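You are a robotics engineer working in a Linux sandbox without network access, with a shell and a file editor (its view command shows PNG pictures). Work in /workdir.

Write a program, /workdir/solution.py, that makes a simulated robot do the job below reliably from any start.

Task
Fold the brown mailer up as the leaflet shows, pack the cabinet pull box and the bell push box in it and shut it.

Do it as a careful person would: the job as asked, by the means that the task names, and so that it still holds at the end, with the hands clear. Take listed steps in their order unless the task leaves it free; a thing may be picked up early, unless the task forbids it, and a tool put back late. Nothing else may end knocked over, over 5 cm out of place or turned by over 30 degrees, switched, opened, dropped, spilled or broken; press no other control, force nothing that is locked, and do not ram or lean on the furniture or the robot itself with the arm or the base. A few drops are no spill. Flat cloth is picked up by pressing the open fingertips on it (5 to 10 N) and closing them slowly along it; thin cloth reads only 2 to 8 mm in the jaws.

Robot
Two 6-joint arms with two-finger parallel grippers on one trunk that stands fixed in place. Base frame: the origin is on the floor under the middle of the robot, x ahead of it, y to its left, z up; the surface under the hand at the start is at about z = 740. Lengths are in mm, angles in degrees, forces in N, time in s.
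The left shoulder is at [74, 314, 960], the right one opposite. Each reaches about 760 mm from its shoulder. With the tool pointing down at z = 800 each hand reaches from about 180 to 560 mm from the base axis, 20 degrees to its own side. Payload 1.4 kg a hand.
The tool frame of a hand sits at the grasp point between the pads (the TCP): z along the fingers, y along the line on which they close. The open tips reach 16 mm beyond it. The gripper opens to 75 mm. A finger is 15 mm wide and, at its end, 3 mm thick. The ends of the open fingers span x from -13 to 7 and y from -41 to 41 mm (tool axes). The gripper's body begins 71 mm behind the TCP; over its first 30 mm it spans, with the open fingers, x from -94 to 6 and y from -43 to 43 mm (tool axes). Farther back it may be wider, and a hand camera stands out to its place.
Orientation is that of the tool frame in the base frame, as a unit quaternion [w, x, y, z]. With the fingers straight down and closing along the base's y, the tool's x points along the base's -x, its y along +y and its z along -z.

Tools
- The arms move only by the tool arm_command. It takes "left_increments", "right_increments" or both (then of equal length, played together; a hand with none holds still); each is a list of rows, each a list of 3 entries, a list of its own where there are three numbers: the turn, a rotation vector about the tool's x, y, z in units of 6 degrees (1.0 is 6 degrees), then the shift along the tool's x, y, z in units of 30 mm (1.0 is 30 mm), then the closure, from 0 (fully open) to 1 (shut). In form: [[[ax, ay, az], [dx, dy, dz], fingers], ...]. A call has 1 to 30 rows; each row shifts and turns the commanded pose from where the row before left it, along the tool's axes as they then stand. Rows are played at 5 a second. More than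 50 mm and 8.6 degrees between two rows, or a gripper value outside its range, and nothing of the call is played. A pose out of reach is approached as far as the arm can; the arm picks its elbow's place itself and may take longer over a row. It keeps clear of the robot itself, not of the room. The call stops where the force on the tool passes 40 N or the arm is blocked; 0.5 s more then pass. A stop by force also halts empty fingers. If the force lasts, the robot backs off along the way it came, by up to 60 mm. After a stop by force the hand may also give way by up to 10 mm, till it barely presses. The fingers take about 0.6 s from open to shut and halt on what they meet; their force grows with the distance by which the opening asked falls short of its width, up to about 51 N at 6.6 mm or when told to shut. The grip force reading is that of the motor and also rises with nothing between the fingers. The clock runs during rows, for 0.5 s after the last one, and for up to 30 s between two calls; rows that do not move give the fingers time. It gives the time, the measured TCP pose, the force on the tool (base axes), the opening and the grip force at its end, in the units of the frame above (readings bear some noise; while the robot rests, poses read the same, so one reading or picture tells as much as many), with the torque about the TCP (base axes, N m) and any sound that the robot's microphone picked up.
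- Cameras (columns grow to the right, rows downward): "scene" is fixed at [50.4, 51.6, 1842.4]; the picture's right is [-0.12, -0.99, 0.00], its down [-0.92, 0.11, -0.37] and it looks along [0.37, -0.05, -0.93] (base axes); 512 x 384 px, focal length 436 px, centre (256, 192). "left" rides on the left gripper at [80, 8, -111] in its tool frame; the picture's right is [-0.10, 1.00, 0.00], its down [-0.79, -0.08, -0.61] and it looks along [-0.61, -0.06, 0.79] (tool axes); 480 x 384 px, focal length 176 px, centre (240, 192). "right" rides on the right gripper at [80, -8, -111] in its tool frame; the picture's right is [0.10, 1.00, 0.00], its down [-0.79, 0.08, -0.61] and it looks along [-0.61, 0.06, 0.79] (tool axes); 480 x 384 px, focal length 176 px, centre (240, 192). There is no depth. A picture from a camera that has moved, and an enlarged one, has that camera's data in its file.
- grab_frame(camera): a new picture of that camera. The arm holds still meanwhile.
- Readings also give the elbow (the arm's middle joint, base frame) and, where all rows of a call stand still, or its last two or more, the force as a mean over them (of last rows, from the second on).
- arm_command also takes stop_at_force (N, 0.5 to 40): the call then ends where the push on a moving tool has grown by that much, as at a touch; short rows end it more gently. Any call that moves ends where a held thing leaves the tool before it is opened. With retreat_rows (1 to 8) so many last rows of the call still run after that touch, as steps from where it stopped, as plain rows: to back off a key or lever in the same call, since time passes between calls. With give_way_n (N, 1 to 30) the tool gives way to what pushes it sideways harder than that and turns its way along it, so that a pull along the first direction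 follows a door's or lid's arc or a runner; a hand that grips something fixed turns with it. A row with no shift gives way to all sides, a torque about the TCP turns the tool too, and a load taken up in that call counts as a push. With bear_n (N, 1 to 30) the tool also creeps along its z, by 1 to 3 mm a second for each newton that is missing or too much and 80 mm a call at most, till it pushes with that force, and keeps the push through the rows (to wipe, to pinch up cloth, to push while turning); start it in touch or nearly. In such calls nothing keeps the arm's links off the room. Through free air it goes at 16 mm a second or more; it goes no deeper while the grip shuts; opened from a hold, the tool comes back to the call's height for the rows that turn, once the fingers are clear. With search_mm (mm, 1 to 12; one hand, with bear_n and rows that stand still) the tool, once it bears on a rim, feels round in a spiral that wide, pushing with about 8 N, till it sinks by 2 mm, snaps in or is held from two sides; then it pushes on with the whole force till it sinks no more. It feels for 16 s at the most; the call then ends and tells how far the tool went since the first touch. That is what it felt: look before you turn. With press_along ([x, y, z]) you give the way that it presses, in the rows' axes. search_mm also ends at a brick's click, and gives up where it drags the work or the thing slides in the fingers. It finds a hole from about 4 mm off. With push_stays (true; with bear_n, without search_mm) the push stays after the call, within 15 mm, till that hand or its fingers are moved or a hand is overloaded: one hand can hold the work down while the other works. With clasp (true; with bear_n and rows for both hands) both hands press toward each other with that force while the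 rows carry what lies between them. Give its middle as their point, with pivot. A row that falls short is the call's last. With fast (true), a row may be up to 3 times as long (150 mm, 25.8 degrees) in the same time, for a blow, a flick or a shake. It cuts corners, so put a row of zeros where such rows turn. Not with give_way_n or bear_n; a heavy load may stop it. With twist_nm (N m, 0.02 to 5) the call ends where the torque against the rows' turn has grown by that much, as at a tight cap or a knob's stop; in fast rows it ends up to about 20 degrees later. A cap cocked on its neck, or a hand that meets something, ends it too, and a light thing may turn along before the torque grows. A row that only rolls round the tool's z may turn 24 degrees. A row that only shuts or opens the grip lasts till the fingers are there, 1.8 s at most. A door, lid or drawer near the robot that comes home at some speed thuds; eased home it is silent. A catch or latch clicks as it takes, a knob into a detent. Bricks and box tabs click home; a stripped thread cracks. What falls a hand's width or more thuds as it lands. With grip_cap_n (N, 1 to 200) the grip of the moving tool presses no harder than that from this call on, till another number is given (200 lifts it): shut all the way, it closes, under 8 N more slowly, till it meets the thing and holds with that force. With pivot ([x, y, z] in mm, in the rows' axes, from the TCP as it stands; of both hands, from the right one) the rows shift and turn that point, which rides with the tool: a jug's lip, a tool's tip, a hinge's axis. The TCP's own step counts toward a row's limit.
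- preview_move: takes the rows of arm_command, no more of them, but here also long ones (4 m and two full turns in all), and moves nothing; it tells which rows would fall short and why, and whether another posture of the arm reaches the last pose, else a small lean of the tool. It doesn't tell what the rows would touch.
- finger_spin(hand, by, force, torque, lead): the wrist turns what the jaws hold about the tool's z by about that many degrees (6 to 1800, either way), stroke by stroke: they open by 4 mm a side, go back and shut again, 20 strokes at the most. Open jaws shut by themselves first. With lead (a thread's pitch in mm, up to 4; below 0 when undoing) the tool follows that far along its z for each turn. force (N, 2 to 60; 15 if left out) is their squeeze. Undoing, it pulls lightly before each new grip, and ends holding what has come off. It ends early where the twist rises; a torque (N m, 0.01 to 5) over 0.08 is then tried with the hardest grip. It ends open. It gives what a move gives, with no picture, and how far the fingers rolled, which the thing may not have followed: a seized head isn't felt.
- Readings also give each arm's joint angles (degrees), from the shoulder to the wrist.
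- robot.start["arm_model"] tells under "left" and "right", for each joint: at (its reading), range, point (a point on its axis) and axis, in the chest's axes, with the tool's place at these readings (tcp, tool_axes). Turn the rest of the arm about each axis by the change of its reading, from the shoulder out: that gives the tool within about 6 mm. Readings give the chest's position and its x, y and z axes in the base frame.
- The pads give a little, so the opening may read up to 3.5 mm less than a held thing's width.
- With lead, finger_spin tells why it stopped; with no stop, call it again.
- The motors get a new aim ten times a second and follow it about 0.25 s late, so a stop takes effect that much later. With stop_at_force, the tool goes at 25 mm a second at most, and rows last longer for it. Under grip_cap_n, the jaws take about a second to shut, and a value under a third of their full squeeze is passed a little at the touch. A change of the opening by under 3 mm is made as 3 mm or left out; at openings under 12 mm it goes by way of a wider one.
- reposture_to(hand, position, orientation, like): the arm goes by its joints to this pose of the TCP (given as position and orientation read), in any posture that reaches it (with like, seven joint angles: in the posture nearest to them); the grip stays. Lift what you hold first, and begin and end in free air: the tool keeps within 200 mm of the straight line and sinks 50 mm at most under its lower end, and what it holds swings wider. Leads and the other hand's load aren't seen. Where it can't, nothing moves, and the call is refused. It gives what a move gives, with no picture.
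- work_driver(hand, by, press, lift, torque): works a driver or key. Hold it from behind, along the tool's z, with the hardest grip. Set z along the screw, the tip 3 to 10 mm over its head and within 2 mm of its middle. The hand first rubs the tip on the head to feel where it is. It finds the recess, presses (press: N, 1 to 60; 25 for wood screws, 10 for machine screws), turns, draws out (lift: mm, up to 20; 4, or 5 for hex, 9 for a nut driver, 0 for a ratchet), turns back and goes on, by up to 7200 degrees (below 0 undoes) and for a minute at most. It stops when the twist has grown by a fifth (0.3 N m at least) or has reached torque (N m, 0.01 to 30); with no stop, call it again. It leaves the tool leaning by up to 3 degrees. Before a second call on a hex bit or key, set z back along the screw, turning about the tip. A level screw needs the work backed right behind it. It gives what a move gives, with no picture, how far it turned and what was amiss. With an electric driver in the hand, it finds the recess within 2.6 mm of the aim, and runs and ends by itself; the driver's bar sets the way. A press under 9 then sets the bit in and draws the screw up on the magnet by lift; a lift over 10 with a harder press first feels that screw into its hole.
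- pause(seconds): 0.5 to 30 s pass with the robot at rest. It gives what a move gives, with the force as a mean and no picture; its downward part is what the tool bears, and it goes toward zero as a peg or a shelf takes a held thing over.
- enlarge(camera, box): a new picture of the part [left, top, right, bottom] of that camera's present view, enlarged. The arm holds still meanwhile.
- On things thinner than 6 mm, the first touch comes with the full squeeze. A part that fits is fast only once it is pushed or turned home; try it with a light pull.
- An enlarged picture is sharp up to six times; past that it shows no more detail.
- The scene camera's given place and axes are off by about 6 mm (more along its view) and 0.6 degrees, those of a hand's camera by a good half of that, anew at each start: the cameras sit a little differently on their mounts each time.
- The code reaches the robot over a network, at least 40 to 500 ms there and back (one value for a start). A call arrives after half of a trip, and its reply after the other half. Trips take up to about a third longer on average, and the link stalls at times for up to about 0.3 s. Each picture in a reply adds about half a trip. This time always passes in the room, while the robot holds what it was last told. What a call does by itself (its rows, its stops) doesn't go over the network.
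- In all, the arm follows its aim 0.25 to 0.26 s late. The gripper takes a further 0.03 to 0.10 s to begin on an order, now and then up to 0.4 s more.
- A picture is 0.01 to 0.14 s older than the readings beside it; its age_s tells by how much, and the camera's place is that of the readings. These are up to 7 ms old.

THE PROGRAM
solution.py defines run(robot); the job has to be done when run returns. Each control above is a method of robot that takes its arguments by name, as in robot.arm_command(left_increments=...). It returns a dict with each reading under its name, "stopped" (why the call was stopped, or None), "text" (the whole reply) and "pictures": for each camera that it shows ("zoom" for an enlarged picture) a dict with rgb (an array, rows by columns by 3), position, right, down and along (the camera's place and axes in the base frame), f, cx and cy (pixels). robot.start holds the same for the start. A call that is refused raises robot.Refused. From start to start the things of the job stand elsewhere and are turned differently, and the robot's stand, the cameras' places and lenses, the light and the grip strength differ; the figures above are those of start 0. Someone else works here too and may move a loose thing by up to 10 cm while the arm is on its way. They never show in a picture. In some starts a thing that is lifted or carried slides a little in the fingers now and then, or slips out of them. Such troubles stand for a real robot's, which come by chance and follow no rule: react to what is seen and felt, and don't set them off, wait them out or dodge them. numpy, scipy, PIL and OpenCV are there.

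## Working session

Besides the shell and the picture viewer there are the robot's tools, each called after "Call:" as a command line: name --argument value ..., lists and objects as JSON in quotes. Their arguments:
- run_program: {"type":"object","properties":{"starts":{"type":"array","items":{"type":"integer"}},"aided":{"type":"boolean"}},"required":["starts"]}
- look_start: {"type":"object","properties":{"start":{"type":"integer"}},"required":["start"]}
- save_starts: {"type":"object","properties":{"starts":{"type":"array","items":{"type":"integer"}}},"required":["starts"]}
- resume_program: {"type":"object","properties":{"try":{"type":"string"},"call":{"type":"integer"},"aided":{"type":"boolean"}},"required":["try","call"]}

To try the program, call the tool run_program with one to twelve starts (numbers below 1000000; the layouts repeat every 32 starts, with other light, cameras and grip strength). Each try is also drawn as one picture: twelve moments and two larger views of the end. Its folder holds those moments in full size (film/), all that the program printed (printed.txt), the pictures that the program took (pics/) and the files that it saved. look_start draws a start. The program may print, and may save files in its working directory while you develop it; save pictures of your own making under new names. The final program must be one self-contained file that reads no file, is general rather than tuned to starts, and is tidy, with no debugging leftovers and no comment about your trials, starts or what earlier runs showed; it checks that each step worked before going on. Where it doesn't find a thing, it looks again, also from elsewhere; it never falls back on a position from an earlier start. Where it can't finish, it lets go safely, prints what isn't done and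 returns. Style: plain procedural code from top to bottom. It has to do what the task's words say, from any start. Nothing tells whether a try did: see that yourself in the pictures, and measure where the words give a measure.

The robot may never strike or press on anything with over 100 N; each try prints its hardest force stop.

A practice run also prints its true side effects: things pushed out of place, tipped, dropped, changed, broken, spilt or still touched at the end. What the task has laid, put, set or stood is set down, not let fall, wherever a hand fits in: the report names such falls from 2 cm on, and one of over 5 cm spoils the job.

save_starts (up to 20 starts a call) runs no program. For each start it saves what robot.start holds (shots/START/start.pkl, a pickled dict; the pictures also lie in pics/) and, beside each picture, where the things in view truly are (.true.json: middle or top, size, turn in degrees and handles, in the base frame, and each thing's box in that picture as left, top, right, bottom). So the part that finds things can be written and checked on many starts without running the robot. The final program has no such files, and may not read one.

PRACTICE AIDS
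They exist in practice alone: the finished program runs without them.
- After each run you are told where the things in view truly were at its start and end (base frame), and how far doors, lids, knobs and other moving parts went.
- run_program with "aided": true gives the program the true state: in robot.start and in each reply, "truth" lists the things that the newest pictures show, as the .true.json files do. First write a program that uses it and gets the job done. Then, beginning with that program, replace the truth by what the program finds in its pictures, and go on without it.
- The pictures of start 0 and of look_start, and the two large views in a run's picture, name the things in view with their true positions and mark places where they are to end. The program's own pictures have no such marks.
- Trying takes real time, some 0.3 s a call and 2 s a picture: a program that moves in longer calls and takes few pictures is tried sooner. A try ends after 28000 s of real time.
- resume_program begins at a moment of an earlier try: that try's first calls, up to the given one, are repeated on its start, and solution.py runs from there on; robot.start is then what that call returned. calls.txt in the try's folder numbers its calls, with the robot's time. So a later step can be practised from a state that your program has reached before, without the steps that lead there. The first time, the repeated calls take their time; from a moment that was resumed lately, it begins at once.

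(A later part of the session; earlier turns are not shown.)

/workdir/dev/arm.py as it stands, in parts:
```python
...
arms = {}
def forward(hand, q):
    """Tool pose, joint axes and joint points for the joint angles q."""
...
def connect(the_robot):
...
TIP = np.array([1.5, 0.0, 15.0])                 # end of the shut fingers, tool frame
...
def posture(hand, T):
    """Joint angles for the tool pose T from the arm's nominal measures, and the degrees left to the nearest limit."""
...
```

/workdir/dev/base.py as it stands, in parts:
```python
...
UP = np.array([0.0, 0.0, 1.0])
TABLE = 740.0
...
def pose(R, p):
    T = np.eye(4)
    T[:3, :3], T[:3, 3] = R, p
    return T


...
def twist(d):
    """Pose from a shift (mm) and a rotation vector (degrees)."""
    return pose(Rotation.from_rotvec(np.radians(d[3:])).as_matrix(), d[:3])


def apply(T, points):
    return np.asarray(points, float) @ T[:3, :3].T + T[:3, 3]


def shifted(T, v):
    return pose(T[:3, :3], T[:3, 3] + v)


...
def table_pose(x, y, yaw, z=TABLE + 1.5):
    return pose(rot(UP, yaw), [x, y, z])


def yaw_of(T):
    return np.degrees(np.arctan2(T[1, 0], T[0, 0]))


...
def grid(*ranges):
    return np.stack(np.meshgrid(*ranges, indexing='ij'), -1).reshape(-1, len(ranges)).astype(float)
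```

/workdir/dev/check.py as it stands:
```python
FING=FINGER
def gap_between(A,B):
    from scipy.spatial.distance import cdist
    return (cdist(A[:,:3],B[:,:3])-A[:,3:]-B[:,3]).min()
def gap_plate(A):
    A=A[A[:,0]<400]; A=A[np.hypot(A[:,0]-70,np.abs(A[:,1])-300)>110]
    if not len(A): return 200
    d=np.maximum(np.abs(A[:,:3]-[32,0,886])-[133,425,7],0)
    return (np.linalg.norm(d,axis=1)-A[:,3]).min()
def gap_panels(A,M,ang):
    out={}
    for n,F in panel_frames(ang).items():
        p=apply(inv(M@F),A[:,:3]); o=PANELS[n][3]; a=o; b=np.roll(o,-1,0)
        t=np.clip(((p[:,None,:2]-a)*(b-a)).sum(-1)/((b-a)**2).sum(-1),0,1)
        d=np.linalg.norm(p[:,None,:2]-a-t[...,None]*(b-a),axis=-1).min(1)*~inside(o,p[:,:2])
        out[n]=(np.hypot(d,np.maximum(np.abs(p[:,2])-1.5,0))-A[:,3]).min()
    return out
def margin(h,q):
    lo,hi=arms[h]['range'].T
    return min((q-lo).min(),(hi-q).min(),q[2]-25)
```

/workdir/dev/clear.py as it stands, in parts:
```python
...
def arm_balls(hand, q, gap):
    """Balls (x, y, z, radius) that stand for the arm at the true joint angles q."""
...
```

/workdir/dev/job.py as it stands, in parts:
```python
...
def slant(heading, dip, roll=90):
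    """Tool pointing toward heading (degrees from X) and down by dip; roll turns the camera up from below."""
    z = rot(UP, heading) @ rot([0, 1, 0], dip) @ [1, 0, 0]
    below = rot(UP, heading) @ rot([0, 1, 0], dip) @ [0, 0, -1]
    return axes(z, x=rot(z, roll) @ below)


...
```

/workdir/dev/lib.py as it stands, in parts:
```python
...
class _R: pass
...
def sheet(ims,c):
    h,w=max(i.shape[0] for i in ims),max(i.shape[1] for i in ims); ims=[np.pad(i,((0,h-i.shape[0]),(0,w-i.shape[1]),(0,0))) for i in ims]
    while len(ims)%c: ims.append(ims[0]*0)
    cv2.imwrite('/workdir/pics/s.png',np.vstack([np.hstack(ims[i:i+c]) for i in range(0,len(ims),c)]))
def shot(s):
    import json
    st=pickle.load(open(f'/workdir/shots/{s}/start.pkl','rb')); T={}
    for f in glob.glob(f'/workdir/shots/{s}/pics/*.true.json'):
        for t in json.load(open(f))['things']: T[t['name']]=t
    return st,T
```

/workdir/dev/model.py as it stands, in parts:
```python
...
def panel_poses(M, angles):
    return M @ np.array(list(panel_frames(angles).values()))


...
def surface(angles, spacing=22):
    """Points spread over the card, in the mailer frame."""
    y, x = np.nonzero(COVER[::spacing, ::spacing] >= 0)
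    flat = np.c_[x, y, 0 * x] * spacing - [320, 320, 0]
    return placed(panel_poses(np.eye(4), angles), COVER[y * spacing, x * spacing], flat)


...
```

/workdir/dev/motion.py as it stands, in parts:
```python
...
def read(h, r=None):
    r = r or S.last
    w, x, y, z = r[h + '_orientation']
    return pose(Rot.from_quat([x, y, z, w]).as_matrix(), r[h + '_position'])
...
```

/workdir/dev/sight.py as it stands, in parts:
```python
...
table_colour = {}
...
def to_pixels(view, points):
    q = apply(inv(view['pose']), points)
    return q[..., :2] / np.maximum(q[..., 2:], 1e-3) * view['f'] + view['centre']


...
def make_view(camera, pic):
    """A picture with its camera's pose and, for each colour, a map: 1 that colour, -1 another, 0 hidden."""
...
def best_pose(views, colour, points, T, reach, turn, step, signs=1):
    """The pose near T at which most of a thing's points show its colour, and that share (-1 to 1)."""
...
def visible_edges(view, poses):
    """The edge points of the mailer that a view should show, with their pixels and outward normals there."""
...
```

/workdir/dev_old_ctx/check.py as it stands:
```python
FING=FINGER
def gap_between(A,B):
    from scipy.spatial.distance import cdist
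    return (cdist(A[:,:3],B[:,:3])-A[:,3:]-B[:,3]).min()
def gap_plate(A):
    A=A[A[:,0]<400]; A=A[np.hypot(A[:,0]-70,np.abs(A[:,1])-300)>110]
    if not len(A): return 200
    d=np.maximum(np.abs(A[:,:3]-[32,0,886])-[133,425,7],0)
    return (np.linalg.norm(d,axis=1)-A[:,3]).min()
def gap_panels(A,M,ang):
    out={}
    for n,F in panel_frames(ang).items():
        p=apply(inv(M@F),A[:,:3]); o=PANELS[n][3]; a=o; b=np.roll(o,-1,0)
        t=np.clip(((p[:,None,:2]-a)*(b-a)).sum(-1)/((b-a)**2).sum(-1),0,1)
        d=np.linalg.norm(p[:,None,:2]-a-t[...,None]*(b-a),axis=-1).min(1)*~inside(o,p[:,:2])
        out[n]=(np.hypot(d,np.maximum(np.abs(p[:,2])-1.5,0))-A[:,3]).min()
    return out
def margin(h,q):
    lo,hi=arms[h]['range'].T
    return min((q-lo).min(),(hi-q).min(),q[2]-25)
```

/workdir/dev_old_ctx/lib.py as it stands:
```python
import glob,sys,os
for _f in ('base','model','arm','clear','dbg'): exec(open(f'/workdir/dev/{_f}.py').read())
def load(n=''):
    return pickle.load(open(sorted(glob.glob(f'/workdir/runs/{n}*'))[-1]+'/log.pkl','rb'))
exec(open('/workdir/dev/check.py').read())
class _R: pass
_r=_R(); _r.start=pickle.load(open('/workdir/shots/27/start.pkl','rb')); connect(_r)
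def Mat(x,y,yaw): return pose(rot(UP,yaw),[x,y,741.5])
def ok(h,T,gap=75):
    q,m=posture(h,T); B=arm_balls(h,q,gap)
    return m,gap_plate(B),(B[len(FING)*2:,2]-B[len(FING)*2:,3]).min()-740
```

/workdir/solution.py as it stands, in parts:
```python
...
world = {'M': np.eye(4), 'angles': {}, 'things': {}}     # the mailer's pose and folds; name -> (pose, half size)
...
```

View /workdir/pics/s.png

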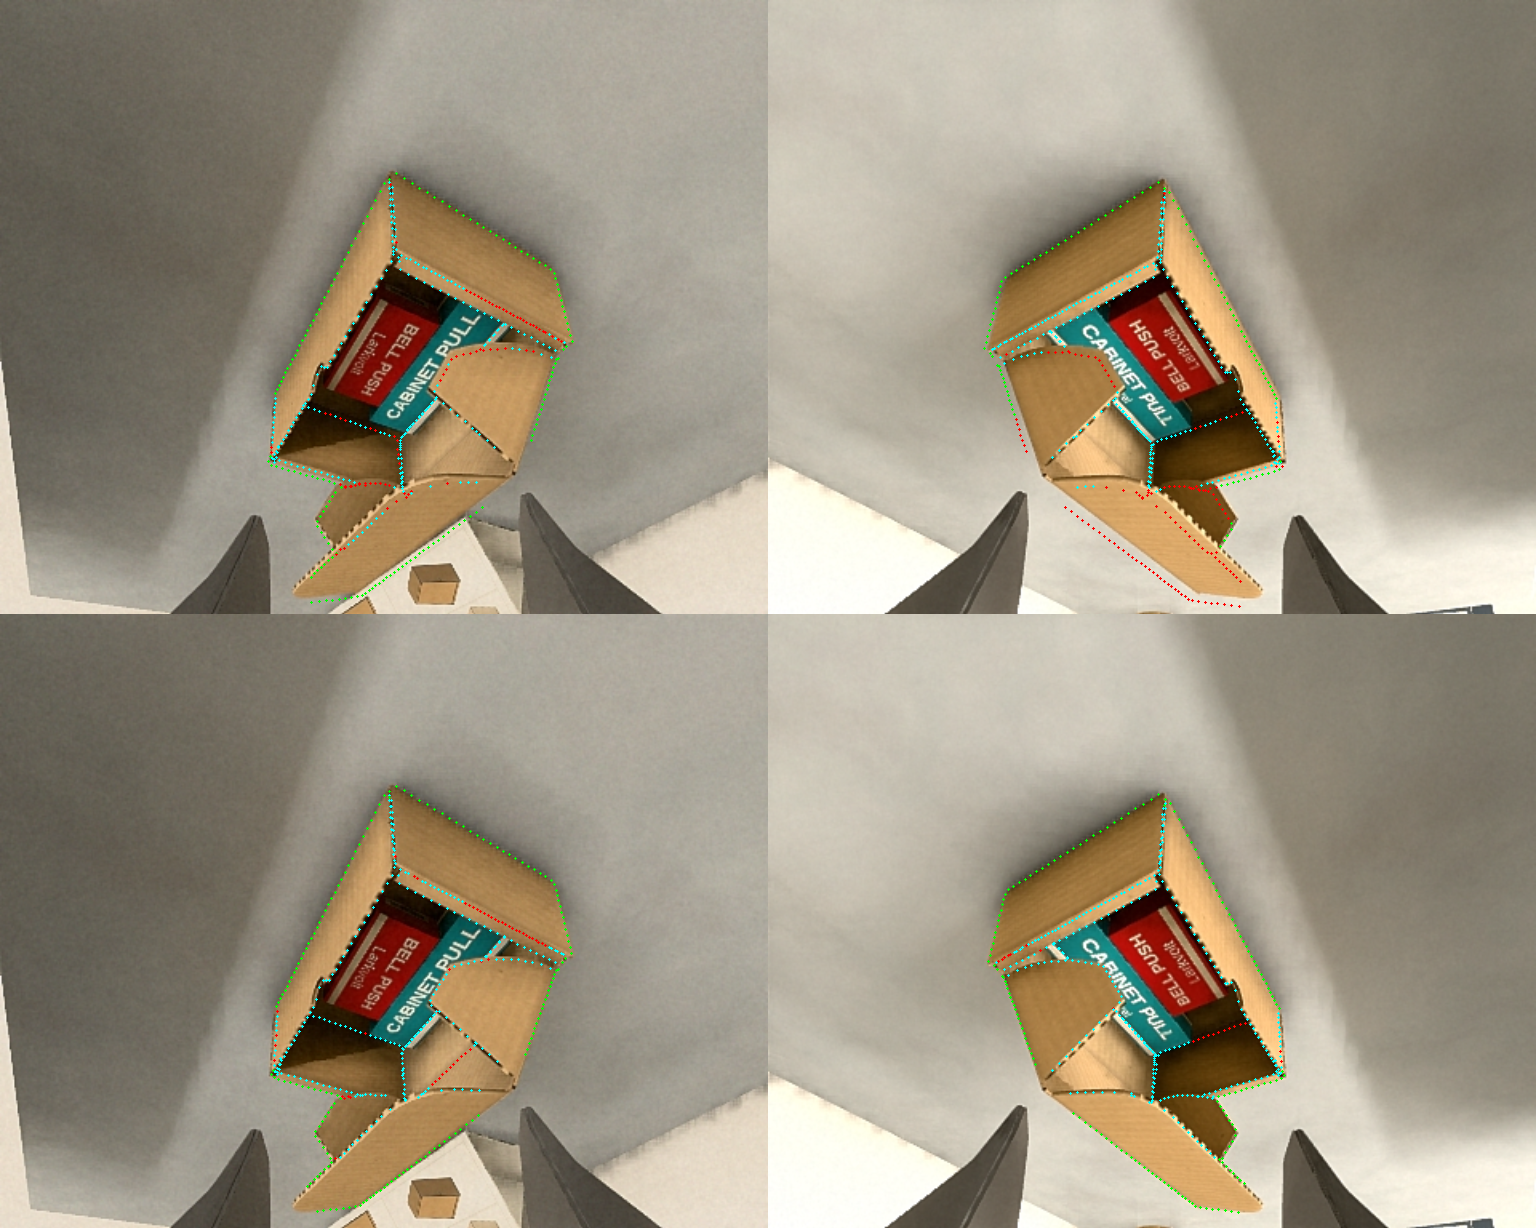

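```bash
cd /workdir && cat >> dev/sight.py <<'E'


ITEMS = {'cabinet pull box': ('teal', np.array([70, 22.5, 10.5])), 'bell push box': ('red', np.array([45, 25, 10.0]))}


def find_item(views, name, T, reach, turn=90):
    colour, half = ITEMS[name]
    points = grid(np.linspace(-1, 1, 15), np.linspace(-1, 1, 7), [-0.6, 1]) * half
    return best_pose(views, colour, points, T, reach, turn, min(20, reach / 4))


def find_leaflet(views):
    """The leaflet's stand, by its pale foot and face against the table before it."""
    face = [(x, -90 + 0.57 * z, z) for x, z in grid(range(-200, 201, 25), (5, 20, 120, 250))]
    foot = [(x, y, 0) for x, y in grid((-200, -180), range(-85, 86, 17))]
    before = [(x, y, 0) for x, y in grid(range(-200, 201, 25), (-105, -120))] + [(-225, y, 0) for y in range(-120, 61, 12)]
    signs = np.r_[np.ones(len(face + foot)), -2 * np.ones(len(before))]
    T, score = best_pose(views, 'paper', np.array(face + foot + before), table_pose(700, -350, -90, TABLE), 220, 35, 20, signs)
    world['things'].update(foot=(T, np.array([210, 97, 3])), face=(T @ twist([0, -20, 133, -29.5, 0, 0]), np.array([210, 4, 153])))
    return T, score
E
cat > t.py <<'E'
exec(open('/workdir/dev/lib.py').read())
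import time
ims=[]
for s in range(32):
    st,T=shot(s); r=_R(); r.start=st; connect(r); table_colour.clear(); t0=time.time()
    V=[make_view(c,st['pictures'][c]) for c in ('scene','left','right')]
    M,sc=best_pose(V,'card',surface({}),table_pose(420,60,0),300,180,24); t=T['brown mailer']; t1=time.time()
    out=f"{s} blank {M[:2,3]-t['centre'][:2]} {(yaw_of(M)-t['yaw']+180)%360-180:.0f} {sc:.2f}"
    for n in ITEMS:
        P,sc=find_item(V,n,table_pose(480,300 if 'cab' in n else -300,0,750),400); t=T[n]
        out+=f" | {P[:2,3]-t['centre'][:2]} {(yaw_of(P)-t['yaw']+90)%180-90:.0f} {sc:.2f}"
    L,sc=find_leaflet(V); out+=f' | leaf {sc:.2f}'
    print(out,f'{t1-t0:.1f} {time.time()-t1:.1f}')
    im=st['pictures']['scene']['rgb'][...,::-1].copy()
    for k in('foot','face'):
        B,h=world['things'][k]; c=np.array([(-1,-1,-1),(1,-1,-1),(1,1,1),(-1,1,1)])*h
        cv2.polylines(im,[to_pixels(V[0],apply(B,c)).round().astype('i4')],True,(0,0,255),2)
    ims.append(cv2.resize(im,None,fx=.45,fy=.45,interpolation=cv2.INTER_AREA))
sheet(ims,8)
E
python3 t.py
```

```text
0 blank [15. -6.] 1 0.47 | [-599.4  255.7] 70 0.00 | [31.2 -2. ] 1 0.23 | leaf 0.60 1.5 0.9
1 blank [ 2.5 10.1] 0 0.71 | [11.   5.3] 0 0.31 | [-0.7 -2.7] -1 0.47 | leaf 0.50 1.6 0.9
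2 blank [0.2 7.8] -1 0.69 | [6.7 5.8] -0 0.44 | [-0.2  5.8] 34 0.32 | leaf 0.72 1.5 0.9
3 blank [-0.8  6.3] -3 0.62 | [23.3 -1.5] -2 0.32 | [-0.9 -2.2] 1 0.69 | leaf 0.65 1.5 0.9
4 blank [-1.9 -7.3] 1 0.52 | [-84.8 503.7] -62 0.05 | [-1.  -5.3] -1 0.23 | leaf 0.39 1.6 0.9
5 blank [-4.5  9.9] 0 0.59 | [-2.2 12. ] 1 0.22 | [  5.  -15.9] 2 0.34 | leaf 0.55 1.5 0.9
6 blank [ 5.4 -8.1] -0 0.66 | [17.3 -8.8] -2 0.42 | [-3.9 -6.7] 1 0.30 | leaf 0.49 1.5 0.9
7 blank [-2.6 -0.1] -2 0.65 | [ 0.5 -6.6] 7 0.34 | [-7.2  4.7] -3 0.12 | leaf 0.57 1.5 0.9
8 blank [-1.  -2.5] 0 0.39 | [ 4.7 -0.9] -25 0.28 | [-3.8 -7.3] 1 0.45 | leaf 0.57 1.5 0.9
9 blank [-13.4  -2.3] 0 0.62 | [-453.4  -17.4] -54 0.00 | [-22.2   8.3] -4 0.20 | leaf 0.54 1.6 0.9
10 blank [-1.8 10.7] -3 0.66 | [ 1.8 18.2] 5 0.17 | [-17.3   3.2] -4 0.39 | leaf 0.48 1.5 0.9
11 blank [ 0.7 -5.2] -0 0.58 | [1.2 6.3] -1 0.45 | [-0.1  0.7] 0 0.37 | leaf 0.70 1.5 0.9
12 blank [-0.9 -5.7] -0 0.57 | [-6.2 -3.5] -3 0.23 | [-20.2  -5. ] 6 0.28 | leaf 0.52 1.5 0.9
13 blank [ 6.4 -3. ] -2 0.60 | [ 0.2 17.2] 1 0.18 | [ 20.8 -28.1] -22 0.17 | leaf 0.53 1.5 0.9
14 blank [-11.8  -2.4] 1 0.68 | [-14.7  10.1] -4 0.34 | [-5.   1.7] 0 0.66 | leaf 0.56 1.5 0.9
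15 blank [2.8 0.8] 1 0.59 | [-2.9  4.1] 4 0.21 | [-3.2  8. ] 1 0.20 | leaf 0.49 1.4 0.9
16 blank [9.4 9.5] -2 0.47 | [18.   1.2] 5 0.21 | [ 0.  13.7] -3 0.24 | leaf 0.55 1.5 0.9
17 blank [ 7.8 14.5] 0 0.62 | [-5.5  8.5] 2 0.21 | [-2.5  6.1] -0 0.36 | leaf 0.49 1.5 0.9
18 blank [ -9.5 -10.7] -1 0.63 | [-18.7 -22.2] -3 0.24 | [  97.6 -384.4] 34 0.00 | leaf 0.42 1.5 0.9
19 blank [6.4 6. ] -0 0.58 | [7.9 9.8] 0 0.16 | [ 6.8 -1.3] -1 0.21 | leaf 0.44 1.5 0.8
20 blank [8.8 0.5] -1 0.69 | [20.   4.2] -1 0.44 | [-0.9  1.8] -0 0.40 | leaf 0.46 1.5 0.9
21 blank [ 1.4 -5. ] -0 0.58 | [-430.4   15.6] 81 0.00 | [7.3 1. ] 0 0.43 | leaf 0.44 1.5 0.9
22 blank [ 3.2 -7.2] -0 0.57 | [ 11.  -13.7] -0 0.32 | [-1. -9.] 2 0.44 | leaf 0.60 1.5 0.9
23 blank [7.2 4.1] 0 0.59 | [8.7 6.3] -1 0.28 | [4.3 7. ] -4 0.32 | leaf 0.53 1.5 0.9
24 blank [-5.6 27.6] -1 0.51 | [-465.2   71.1] -36 0.00 | [-6.9 36.1] -4 0.21 | leaf 0.39 1.4 0.8
25 blank [-3.7  7.6] 2 0.65 | [-1.5 17.5] -11 0.08 | [-0.3 11.9] -3 0.48 | leaf 0.72 1.5 0.9
26 blank [-8.2 10.4] -1 0.61 | [-1.8  2. ] 0 0.36 | [-3.   2.3] 8 0.40 | leaf 0.62 1.5 0.9
27 blank [-7.3  8.4] 0 0.52 | [-8.3  7.1] 1 0.33 | [-6.7 11.3] -3 0.41 | leaf 0.51 1.5 0.9
28 blank [18.8  4.4] -1 0.74 | [ 8.8 14.2] -1 0.26 | [8.3 5.8] -3 0.30 | leaf 0.53 1.5 0.9
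29 blank [-3.8  1.5] 1 0.60 | [0.1 7.1] 5 0.39 | [ 21.2 -16.2] -8 0.25 | leaf 0.53 1.5 0.9
30 blank [-8.5 -9.1] -0 0.68 | [-7.7 -4.3] 1 0.48 | [-6. -1.] -1 0.18 | leaf 0.43 1.5 0.8
31 blank [-11.5   0.8] -2 0.54 | [10.8  0.7] -5 0.44 | [-377.4 -426.4] -43 0.00 | leaf 0.59 1.5 0.9
```

View /workdir/pics/s.png

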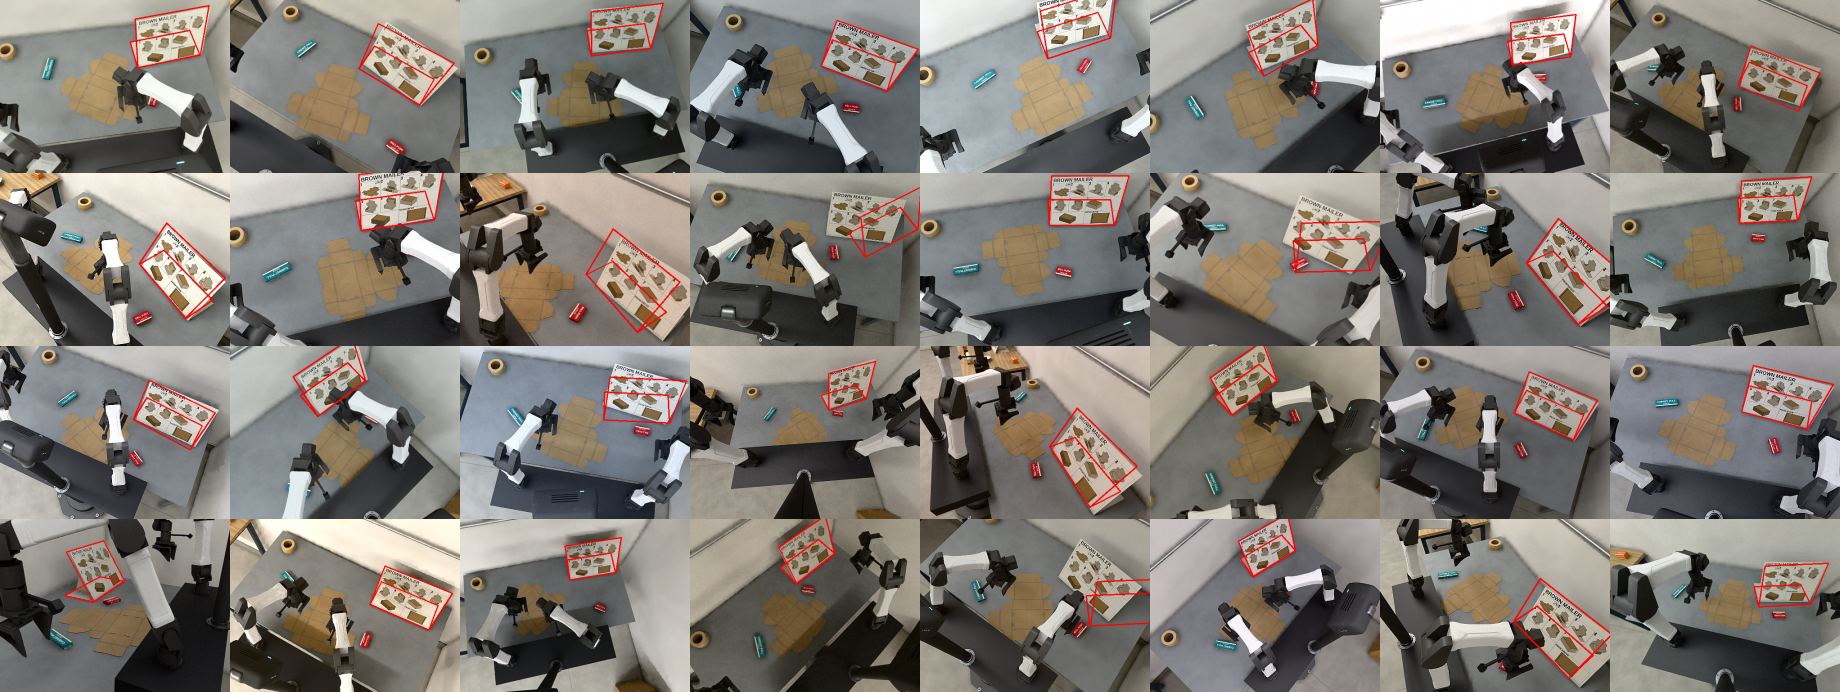

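```bash
cd /workdir && cat > t.py <<'E'
exec(open('/workdir/dev/lib.py').read()); exec(open('/workdir/dev/job.py').read())
rng=np.random.default_rng(0); h='right'
def P(he,dip,roll,x,y,z):
    R=slant(he,dip,roll); return pose(R,np.array([x,y,z])-R@TIP)
def jac(q,cam):
    T,ax,pt=forward(h,q); C=T@arms[h]['camera'] if cam else shifted(T,T[:3,:3]@TIP)
    J=np.zeros((6,15)); J[:3,:6]=np.radians(np.cross(ax,C[:3,3]-pt)).T; J[3:,:6]=ax.T
    if cam: J[:3,6:9]=C[:3,:3]; J[3:,9:12]=C[:3,:3]
    J[:2,12:14]=-np.eye(2); J[:3,14]=-np.radians(np.cross(UP,C[:3,3]-[420,0,740])); J[5,14]=-1
    return J
W=[]
while len(W)<300:
    T=P(rng.uniform(0,130),rng.uniform(10,90),rng.uniform(-100,100),rng.uniform(350,550),rng.uniform(-200,100),rng.choice([745,760,800,940]))
    q,m=posture(h,T)
    if m>5: W.append(jac(q,0)[:3])
W=np.vstack(W); look=jac(posture(h,P(55,63,0,345,-130,990))[0],1)
cands=[]
world['M']=table_pose(420,50,-90)
for he in (0,30,60,90,120):
  for dip in (20,40,60,80):
    for roll in (-90,-45,0,45,90):
      for x,y in ((330,-130),(330,0),(420,-130),(420,0),(500,0),(420,100)):
        for z in (850,960):
            T=P(he,dip,roll,x,y,z); q,m=posture(h,T)
            if m<14: continue
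            B=arm_balls(h,q,75)
            if (B[:,2]-B[:,3]).min()<740+75 or gap_plate(B)<50 or ((B[:,0]+B[:,3]>500+0.4*(B[:,2]-800))&(B[:,1]<-30)).any(): continue
            v=dict(pose=T@arms[h]['camera'],f=176,centre=np.array([240,192])); n=[]
            for M in (table_pose(300,0,-90),table_pose(450,100,-90),table_pose(520,50,100)):
                e=visible_edges(v,panel_poses(M,{})); uv=e['uv']; free=~((uv[:,1]>175)&(np.abs(uv[:,0]-240)<150)); n.append((e['weight']*free*np.minimum(e['scale'],0.6)/0.6).sum())
            if min(n)>110: cands.append(((he,dip,roll,x,y,z),jac(q,1)/np.array([1,1,1,.2,.2,.2])[:,None]))
print(len(cands))
I0=np.diag(np.array([2]*6+[3]*3+[.3]*3+[30,30,10.])**-2.); I0+=2*look.T@np.diag([1,1,1,25,25,25])@look*.5
cost=lambda I:np.sqrt(np.trace(W@np.linalg.solve(I,W.T))/300)
for N in (3,4,5,6,8):
    S=list(rng.choice(len(cands),N))
    for it in range(3):
        for k in range(N):
            I=I0+sum(cands[j][1].T@cands[j][1] for i,j in enumerate(S) if i!=k); WW=W.T@W
            S[k]=int(np.argmin([np.trace(np.linalg.solve(I+c[1].T@c[1],WW)) for c in cands]))
    print(N,round(cost(I0+sum(cands[j][1].T@cands[j][1] for j in S)),2),[cands[j][0] for j in S])
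E
python3 t.py
```

```text
181
3 1.38 [(30, 40, 90, 420, -130, 850), (0, 40, -90, 330, 0, 960), (120, 40, 0, 420, 0, 850)]
4 1.3 [(90, 20, 45, 330, -130, 960), (30, 40, 90, 330, -130, 960), (0, 40, -90, 330, 0, 960), (30, 80, 90, 420, 0, 960)]
5 1.09 [(30, 40, 90, 420, -130, 850), (120, 40, 0, 420, 0, 850), (0, 40, -90, 330, 0, 960), (120, 40, 0, 420, 0, 850), (30, 80, 90, 420, 0, 960)]
6 1.0 [(30, 80, 90, 420, 0, 960), (30, 40, 90, 420, -130, 850), (120, 40, 0, 420, 0, 850), (0, 40, -90, 330, 0, 960), (30, 40, 90, 330, -130, 960), (120, 40, 0, 420, 0, 850)]
8 0.88 [(0, 40, -90, 330, 0, 960), (120, 40, 0, 420, 0, 850), (30, 40, 90, 420, -130, 850), (30, 80, 90, 420, 0, 960), (0, 60, 0, 420, 100, 850), (30, 40, -90, 330, -130, 960), (120, 40, 0, 420, 0, 850), (30, 40, 90, 420, -130, 850)]
```

```bash
cd /workdir && ls runs/042*/ ; cat dev/e20.py; cat p.sh q.sh; ./q.sh 042 | cut -c1-190; ./q.sh 043 | cut -c1-190; head -c 600 runs/042*/calls.txt
```

```text
calls.txt
film
film.png
mark_sides.pkl
pics
printed.txt
solution.py
def run(r):
    S=begin(r); use_cal(27); C=flat_pose(435,10,-90); note()
    h='left'
    take_front('right'); lean_front('right',89,15)
    print(roll_side(h)); swing({h:rest_pose(h)}); leave_front('right'); see(); mark('sides')
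#!/bin/bash
cat $(ls -d /workdir/runs/${1}* | tail -1)/printed.txt
#!/bin/bash
./p.sh $1 | cut -c1-220 | sed -E 's/ (LI|LO|LT|RI|RO|RT|LFE|RFE|LBE|RBE|front|back)=(8[5-9]|9[0-4])//g'
pinch r tip=[ 54.3 -62.8  42.1] err=[-0.7  0.2  0.2] F=[-1.  -0.4  0.8] g=2 442,-2,742,-93,0 LBE=99 LW=-4
lean r tip=[ 56.3 -63.4  40.1] err=[ 1.3 -1.1 -1.9] F=[-4.1 -2.4 14.6] g=2 442,-2,742,-93,0 LBE=99 LW=-4
under l tip=[-223.4  -19.    -0.7] err=[-1.4 -4.  -1.7] F=[ 5.4  4.5 -2.3] g=0 442,-3,742,-93,0 LBE=99 LI=16
20,6,25 l tip=[-198.7  -18.9   62.7] err=[ 3.7 -2.2 -1.7] F=[ 6.3  2.3 -3.1] g=0 442,-2,742,-93,0 LBE=99 LI=26 LO=20 LT=6 LW=-4
45,10,36 l tip=[-147.7  -26.4  102.9] err=[ 3.9 -7.7 -0.1] F=[ 5.   3.2 -2. ] g=0 442,-2,742,-93,0 LBE=99 LI=33 LO=49 LT=10 LW=-4
68,10,42 l tip=[-101.2  -28.2  108.3] err=[ 2.1 -7.6 -3.6] F=[ 5.7  1.8 -2. ] g=0 442,-3,742,-93,0 LBE=99 LI=29 LO=77 LT=8 LW=-4
86,12,46 l tip=[-68.9 -28.   99.2] err=[-2.4 -5.8 -3.9] F=[0.2 2.3 3.6] g=0 442,-3,742,-93,0 LBE=99 LI=37 LT=12 LW=-4
55,0,18 l tip=[-154.1  -20.    91.9] err=[-0.1 -0.4 -2.1] F=[-4.9 -1.   0.9] g=0 442,-3,742,-93,0 LBE=99 LI=19 LO=55 LT=2 LW=-4
52,0,18 l tip=[-152.6  -23.3   68.5] err=[-0.6 -3.9 -3.7] F=[-1.   0.3  2.2] g=0 442,-3,742,-93,0 LBE=99 LI=18 LO=52 LT=2 LW=-4
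75,6,26 l tip=[-111.8  -27.9   84. ] err=[ 2.9 -6.7 -3.6] F=[ 4.1  2.6 -2.8] g=0 442,-3,742,-93,0 LBE=99 LI=18 LO=80 LT=2 LW=-4
88,14,40 l tip=[-94.4 -35.2  75.9] err=[ -6.  -12.9 -10. ] F=[0.3 9.6 7.3] g=0 442,-3,741,-93,0 LBE=99 LFE=98 LI=21 LT=12 LW=-4
88,45,42 l tip=[-78.9 -30.3  67.3] err=[-2.7 -8.  -9.3] F=[-1.1 -0.2  6.3] g=49 442,-3,742,-93,0 LBE=99 LI=55 LT=48 LW=-4
88,80,45 l tip=[-75.4 -28.7  48. ] err=[-6.6 -6.3 -7.6] F=[-1.9 -0.5  1.9] g=49 442,-3,741,-93,0 LI=47 LW=-4
87,92,48 l tip=[-74.3 -26.6  33.3] err=[-7.5 -4.3 -7.9] F=[-1.  -0.2 -0.6] g=42 442,-3,742,-93,0 LI=53 LT=98 LW=-4
86,95,58 l tip=[-72.1 -26.1  28.5] err=[-1.3 -4.  -2.1] F=[-4.9  2.2  2.4] g=32 442,-3,742,-93,0 LI=55 LT=98 LW=-4
87,95,68 l tip=[-75.  -25.7  26.9] err=[ 2.8 -3.5 -1.3] F=[-4.8  4.4  1. ] g=24 442,-3,742,-93,0 LI=63 LT=98 LW=-4
deep l tip=[-85.  -19.   15.3] err=[4.  1.  2.3] F=[-4.2  2.7  2.9] g=32 442,-3,742,-93,0 LI=60 LT=98 LW=-4
squeeze l tip=[-94.7 -18.8  15.7] err=[0.3 1.2 2.7] F=[ 2.9 -2.7  2.2] g=8 442,-4,742,-94,0 LI=110 LT=70 LW=-4
up l tip=[-92.1 -10.7  75.7] err=[ 2.9 -0.7 -4.3] F=[-0.9 -0.4 -2. ] g=26 442,-4,742,-94,0 LI=109 LT=69 LW=-4
over l tip=[-95.7 -10.4  80.1] err=[-0.7 -0.4  0.1] F=[-2.9  2.  -0.7] g=5 442,-4,742,-94,0 LI=109 LT=69 LW=-4
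seat l tip=[-95.1 -13.6  70.2] err=[-0.1 -3.5 -0.8] F=[-0.6 -0.5  7.3] g=5 442,-4,742,-94,0 LI=109 LT=69 LW=-4
seat l tip=[-95.1 -15.4  68.8] err=[-0.1 -5.4 -2.2] F=[ 0.1 -0.3 14.6] g=5 442,-4,741,-94,0 LI=109 LT=69 LW=-4
False
see 442,-3,741,-94,0 LI=109 LT=70 LW=-4
[sides call 400 t=711] 442,-3,741,-94,0 LI=109 LT=70 LW=-4
in l tip=[-94.1 -16.7  25.1] err=[ 0.9 -1.7  3.1] F=[-0.5  0.1  3. ] g=30 442,-3,741,-94,0 LI=109 LT=70 LW=-4
hard l tip=[-93.2 -16.   24.2] err=[ 1.8 -1.   2.2] F=[1.3 0.4 4.4] g=8 441,-4,741,-94,0 LI=105 LT=75 LW=-4
57.6
light l tip=[-93.3 -15.9  24.2] err=[ 1.7 -0.9  2.2] F=[-1.7  0.8  4. ] g=9 441,-4,741,-94,0 LI=105 LT=75 LW=-4
12.3
down 8 l tip=[-92.9 -17.5  23. ] err=[ 2.1 -2.5  5. ] F=[ 1.2 -0.4 11.8] g=9 441,-4,741,-94,0 LI=105 LT=75 LW=-4
  >> heard: click, click
down 16 l tip=[-92.8 -19.3  20.3] err=[ 2.2 -4.3  2.3] F=[ 0.1 -0.3 20.6] g=9 441,-4,742,-94,0 LI=100 LT=81 LW=-4
down 22 l tip=[-93.4 -27.6   1.5] err=[  1.6 -12.6 -16.5] F=[ 3.6 -0.8 15.3] g=9 439,-3,741,-94,0 LI=99 LT=82 LW=-4
open l tip=[-92.7 -12.4  19.3] err=[2.3 2.6 1.3] F=[ 0.6 -0.3 -2.7] g=28 445,-5,741,-94,0 LI=98 LT=82 LW=-4
seat 6 l tip=[-96.3 -18.2  70.3] err=[-1.3 -8.2 -0.7] F=[-0.8 -0.9  7.5] g=3 445,-5,741,-94,0 LI=96 LT=83 LW=-4
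seat 14 l tip=[-95.  -19.6  68.6] err=[-0.  -9.6 -2.4] F=[-0.2 -0.6 14.7] g=3 445,-5,741,-94,0 LI=95 LW=-4
see 446,-6,741,-95,0 LW=-4
[sides call 422 t=748] 446,-6,741,-95,0 LW=-4
1 1.8 s arm_command
2 1.9 s grab_frame
3 4.5 s arm_command
4 5.9 s arm_command
5 6.9 s arm_command
6 7.9 s arm_command
7 8.9 s arm_command
8 10.0 s arm_command
9 11.4 s arm_command
10 15.4 s arm_command
11 18.9 s arm_command
12 20.5 s arm_command
13 22.1 s arm_command
14 23.7 s arm_command
15 28.5 s arm_command
16 30.3 s arm_command
17 31.7 s arm_command
18 32.9 s arm_command
19 34.1 s arm_command
20 35.3 s arm_command
21 36.5 s arm_command
22 37.8 s arm_command
23 39.0 s arm_command
24 40.6 s arm_command
25 45.3 s arm_command
26 45.4 s grab_frame
27 49.9 s arm_command
28 51.7 s arm_command
29
```

```bash
cd /workdir && ./q.sh 049 | cut -c1-170; ./q.sh 051 | cut -c1-170; ./q.sh 036 | cut -c1-170 | tail -22
```

```text
tipped r tip=[  5.8 -59.3 140.8] err=[ 5.8 -1.5 -5.2] F=[ 0.9 -1.6  5.1] g=0 451,0,741,-90,0 flap=51 LW=103 lid=48 RW=100
stop l tip=[ 3.8 69.3 48.9] err=[-1.2  0.3 -3.1] F=[ 6.4 -2.  -1.2] g=0 451,0,741,-90,0 flap=52 LW=103 lid=49 RW=100
tuck (49, 72) r tip=[  3.4 -59.9 129.1] err=[ 3.4 -1.6 -4. ] F=[-3.5 -2.7 -0.2] g=0 451,-1,741,-88,0 flap=65 LW=103 lid=53 RW=100
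     l tip=[ 5.7 67.4 50.4] err=[ 0.7 -1.6 -1.6] F=[ 7.6 -0.9 -0.7] g=0 451,-1,741,-88,0 flap=65 LW=103 lid=53 RW=100
tuck (51, 88) r tip=[ -0.  -52.4 123.9] err=[-0.   3.4  2.7] F=[-5.2 -1.2  5.2] g=0 452,1,741,-89,0 flap=85 LW=103 lid=53 RW=100
     l tip=[ 5.9 66.6 50.4] err=[ 0.9 -2.4 -1.6] F=[ 4.9  0.9 -0.3] g=0 452,1,741,-89,0 flap=85 LW=103 lid=53 RW=100
tuck (53, 103) r tip=[ -1.1 -43.7 115.9] err=[-1.1  7.5  4.3] F=[-4.2 -0.9  2.6] g=0 450,1,741,-89,0 flap=115 LW=103 lid=40 RW=100
     l tip=[ 6.5 63.2 50.1] err=[ 1.5 -5.8 -1.9] F=[4.9 1.4 1.8] g=0 450,1,741,-89,0 flap=115 LW=103 lid=40 RW=100
tuck (55, 116) r tip=[ -3.5 -46.7 106.6] err=[-3.5 -0.7  2. ] F=[-2.6  2.2  0. ] g=0 450,3,741,-90,0 flap=115 LW=103 lid=40 RW=100
     l tip=[ 6.7 63.4 50.5] err=[ 1.7 -5.6 -1.5] F=[ 8.6 -0.3  1. ] g=0 450,3,741,-90,0 flap=115 LW=103 lid=40 RW=100
tuck (60, 117) r tip=[ -3.7 -50.2  96.9] err=[-3.7 -1.9  1.9] F=[-7.  -0.5  4.9] g=0 450,3,741,-90,0 flap=115 LW=103 lid=42 RW=100
     l tip=[ 6.6 63.5 50.4] err=[ 1.6 -5.5 -1.6] F=[2.1 2.2 0.3] g=0 450,3,741,-90,0 flap=115 LW=103 lid=42 RW=100
tuck (66, 115) r tip=[  3.2 -51.1  80.9] err=[ 3.2  0.7 -2.5] F=[-3.1  0.   1. ] g=0 452,-1,741,-86,0 flap=115 LW=103 lid=49 RW=100
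     l tip=[ 6.6 63.6 51. ] err=[ 1.6 -5.4 -1. ] F=[2.7 1.9 0.1] g=0 452,-1,741,-86,0 flap=115 LW=103 lid=49 RW=100
tuck (72, 111) r tip=[  3.9 -51.6  71.1] err=[ 3.9  3.5 -0.5] F=[-11.   -7.6   4.4] g=0 453,-1,741,-85,0 flap=115 LW=103 lid=54 RW=100
     l tip=[ 5.6 64.9 51. ] err=[ 0.6 -4.1 -1. ] F=[3.6 2.7 0.8] g=0 453,-1,741,-85,0 flap=115 LW=103 lid=54 RW=100
tuck (75, 106) r tip=[  3.4 -52.1  66.1] err=[3.4 5.9 0.2] F=[ 0.  -0.2  1. ] g=0 454,-1,741,-84,0 flap=115 LW=103 lid=57 RW=100
     l tip=[ 4.5 65.3 50.7] err=[-0.5 -3.7 -1.3] F=[3.9 2.5 1.2] g=0 454,-1,741,-84,0 flap=115 LW=103 lid=57 RW=100
eased r tip=[  4.8 -63.3  64.3] err=[ 4.8 -0.8 -2.4] F=[ 4.5  1.5 -1.8] g=0 454,-1,741,-83,0 flap=99 LW=103 lid=42
free r tip=[  1.5 -87.   84.2] err=[ 1.5  0.3 -0.6] F=[ 3.2  2.  -2.8] g=0 454,-1,741,-83,0 flap=68 LW=103 lid=32
over r tip=[ -5.9 -16.5 134.3] err=[-5.9  3.7  7.1] F=[-5.4 -1.2  0.9] g=0 493,0,741,-83,0 flap=87 LW=103 lid=37
down r tip=[ 16.6 -52.5  50.5] err=[ 16.6 -14.4 -18.5] F=[0.2 0.  3.8] g=0 494,0,741,-83,0 flap=87 LW=103 lid=45
home r tip=[ 39.1 -78.7  19.3] err=[ 39.1 -40.6 -49.7] F=[-0.1 -0.7  1.4] g=0 494,0,741,-82,0 flap=68 LW=103 lid=32
home r tip=[  61.7 -103.1   -1.2] err=[ 61.7 -65.  -70.2] F=[1.  1.2 7.4] g=0 494,0,741,-82,0 flap=68 LW=103 lid=32
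off r tip=[  2.2 -38.5 134.3] err=[ 2.2 -0.5 -2.7] F=[-1.  -0.3 -2.3] g=0 494,0,741,-82,0 flap=57 LW=103 lid=25
see 494,0,741,-82,0 flap=57 LW=103
    cabinet pull box [-2.1 34.8 11.5] 180 0
    bell push box [  5.5 -13.6  11.5] 0 0
[shut call 616 t=1075] 494,0,741,-82,0 flap=57 LW=103
tipped r tip=[  8.3 -41.1 158. ] err=[ 3.4 -0.8 -1.6] F=[5.  2.8 1.9] g=37 451,0,741,-90,0 flap=50 LW=103 lid=47 RW=100
stop l tip=[ 2.7 70.  48.5] err=[-0.3  2.  -3.5] F=[ 4.5  0.6 -0.1] g=0 450,0,741,-90,0 flap=52 LW=103 lid=46 RW=100
tuck (46, 72) r tip=[  4.2 -27.7 165.4] err=[-0.7 11.6 16.3] F=[-1.4 -0.5  5.3] g=37 449,0,741,-89,0 flap=59 LW=103 lid=42 RW=100
      l tip=[ 3.1 66.4 48.5] err=[ 0.1 -1.6 -3.5] F=[ 4.4  0.  -0.5] g=0 449,0,741,-89,0 flap=59 LW=103 lid=42 RW=100
tuck (48, 88) r tip=[  2.1 -21.6 162.4] err=[-2.8 15.1 24.9] F=[-5.1 -2.1  7.7] g=37 448,0,741,-89,0 flap=75 LW=103 lid=42 RW=100
      l tip=[ 3.4 65.7 48.3] err=[ 0.4 -2.3 -3.7] F=[10.2 -0.6  0.7] g=0 448,0,741,-89,0 flap=75 LW=103 lid=42 RW=100
tuck (51, 103) r tip=[  2.5 -16.7 156.1] err=[-2.4 16.4 29.7] F=[-8.4 -1.4 10.1] g=37 448,0,741,-89,0 flap=107 LW=103 lid=42 RW=100
      l tip=[ 3.9 64.2 47.9] err=[ 0.9 -3.8 -4.1] F=[9.9 1.1 2.7] g=0 448,0,741,-89,0 flap=107 LW=103 lid=42 RW=100
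tuck (54, 116) r tip=[  2.1 -12.9 152.8] err=[-2.8 15.8 34.8] F=[-12.8  -2.9  13.2] g=37 449,0,743,-89,2 flap=115 LW=103 lid=46 RW=100
      l tip=[ 3.9 67.4 48.3] err=[ 0.9 -0.6 -3.7] F=[9.9 0.2 1.5] g=0 449,0,743,-89,2 flap=115 LW=103 lid=46 RW=100
tuck (62, 116) r tip=[ 10.1 -32.5 101.7] err=[ 5.1  0.5 -1.4] F=[-5.6  0.2  5.3] g=37 455,-4,741,-85,0 flap=113 LW=103 lid=70 RW=100
      l tip=[ 5.1 67.  50.5] err=[ 2.1 -1.  -1.5] F=[10.9  0.4  2.6] g=0 455,-4,741,-85,0 flap=113 LW=103 lid=70 RW=100
tuck (69, 112) r tip=[ 11.4 -37.9  86.5] err=[ 6.5 -0.4 -3.1] F=[-4.9  0.2  4.6] g=37 455,-5,741,-84,0 flap=103 LW=103 lid=78 RW=100
      l tip=[ 4.7 67.4 50.6] err=[ 1.7 -0.6 -1.4] F=[4.3 0.5 1.3] g=0 455,-5,741,-84,0 flap=103 LW=103 lid=78 RW=100
eased r tip=[ 13.5 -48.3  75.2] err=[  8.6  -6.2 -13. ] F=[2.4 0.2 2.6] g=37 453,-5,741,-82,0 flap=99 LW=103 lid=79 RW=100
open r tip=[ 10.7 -64.9  72.1] err=[  5.8  -8.9 -11.7] F=[-4.3 -3.2  0.1] g=75 453,-5,741,-82,0 flap=98 LW=103 lid=80 RW=100
down r tip=[ 10.5 -67.3  56.9] err=[ 5.6 -5.  -4.4] F=[-4.4 -4.1  5. ] g=75 453,-5,741,-82,0 flap=88 LW=103 lid=91 RW=100
home r tip=[ 11.1 -68.3  55.4] err=[ 6.2 -5.9 -6. ] F=[-0.2  0.7 11.8] g=75 453,-5,741,-82,0 flap=88 LW=103 lid=91 RW=100
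home r tip=[ 12.9 -70.5  53.7] err=[ 8.  -8.1 -7.6] F=[-2.5  0.2 17.8] g=75 453,-5,741,-82,0 flap=88 LW=103 lid=91 RW=100
off r tip=[  4.6 -83.3 129.5] err=[-0.3 -1.  -1.8] F=[ 0.2 -1.3 -3.8] g=75 453,-5,741,-82,0 flap=88 LW=103 lid=92 RW=100
see 453,-5,741,-82,0 flap=88 LW=103 lid=92 RW=100
    bell push box [  4.1 -12.7  11.5] 0 0
[shut call 595 t=1050] 453,-5,741,-82,0 flap=88 LW=103 lid=92 RW=100
long r tip=[ 94.3 -21.1  34.1] err=[-0.4  1.4  9.1] F=[-6.4 -5.2  7.7] g=18 444,-1,742,-88,0 LFE=95 LW=-4 RI=75
    grip 55.2 18.5
unload r tip=[ 95.5 -19.6  37.3] err=[0.5 0.4 1.3] F=[-0.2 -0.3 -0.5] g=17 445,-1,743,-88,1 LFE=96 LO=1 LW=-4 RI=81
open r tip=[ 98.8 -19.7  37.4] err=[3.8 0.3 1.4] F=[-2.2  1.4 -1.7] g=32 445,-1,743,-88,1 LFE=96 LO=1 LW=-4 RI=75
deep r tip=[ 94.8 -18.6  14.7] err=[5.8 1.4 1.7] F=[-0.4 -1.1  2.9] g=32 445,-1,742,-88,0 LFE=95 LW=-4 RI=75
  >> stopped in row 6 (right hand): the held thing left the tool; the commanded pose is now the measured one
closing r tip=[ 98.  -18.2  14.6] err=[-0.5 -0.4  0. ] F=[-0.7 -0.9  0.7] g=11 445,-1,742,-88,0 LFE=95 LW=-4 RI=110 RT=69
deep squeeze r tip=[ 97.2 -19.7  14.1] err=[-1.3 -1.9 -0.4] F=[-1.5 -1.1  0.8] g=9 444,0,742,-89,0 LW=-4 RI=104 RT=77
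    grip 53.1 8.7
tilt in r tip=[ 85.2 -21.4  17.2] err=[-9.8 -1.4  4.2] F=[-7.1 -6.4  4.6] g=9 446,10,743,-90,1 LO=1 LW=-4 RI=102 RT=78
tilt out r tip=[ 99.2 -23.1  14.5] err=[ 4.2 -3.1  1.5] F=[3.6 8.5 2.2] g=9 444,-3,745,-91,2 LW=-4 RI=107 RT=73
level r tip=[ 94.9 -24.1  13.5] err=[-0.1 -4.1  0.5] F=[-5.2 -4.3  0.9] g=8 443,0,743,-90,1 LW=-4 RI=104 RT=76
open r tip=[ 94.4 -22.2  13.7] err=[-0.6 -2.2  0.7] F=[-4.1 -2.8  3. ] g=30 446,-2,743,-88,1 LW=-4 RI=102 RT=77
[tried call 281 t=512] 446,-2,743,-88,1 LW=-4 RI=102 RT=77
```

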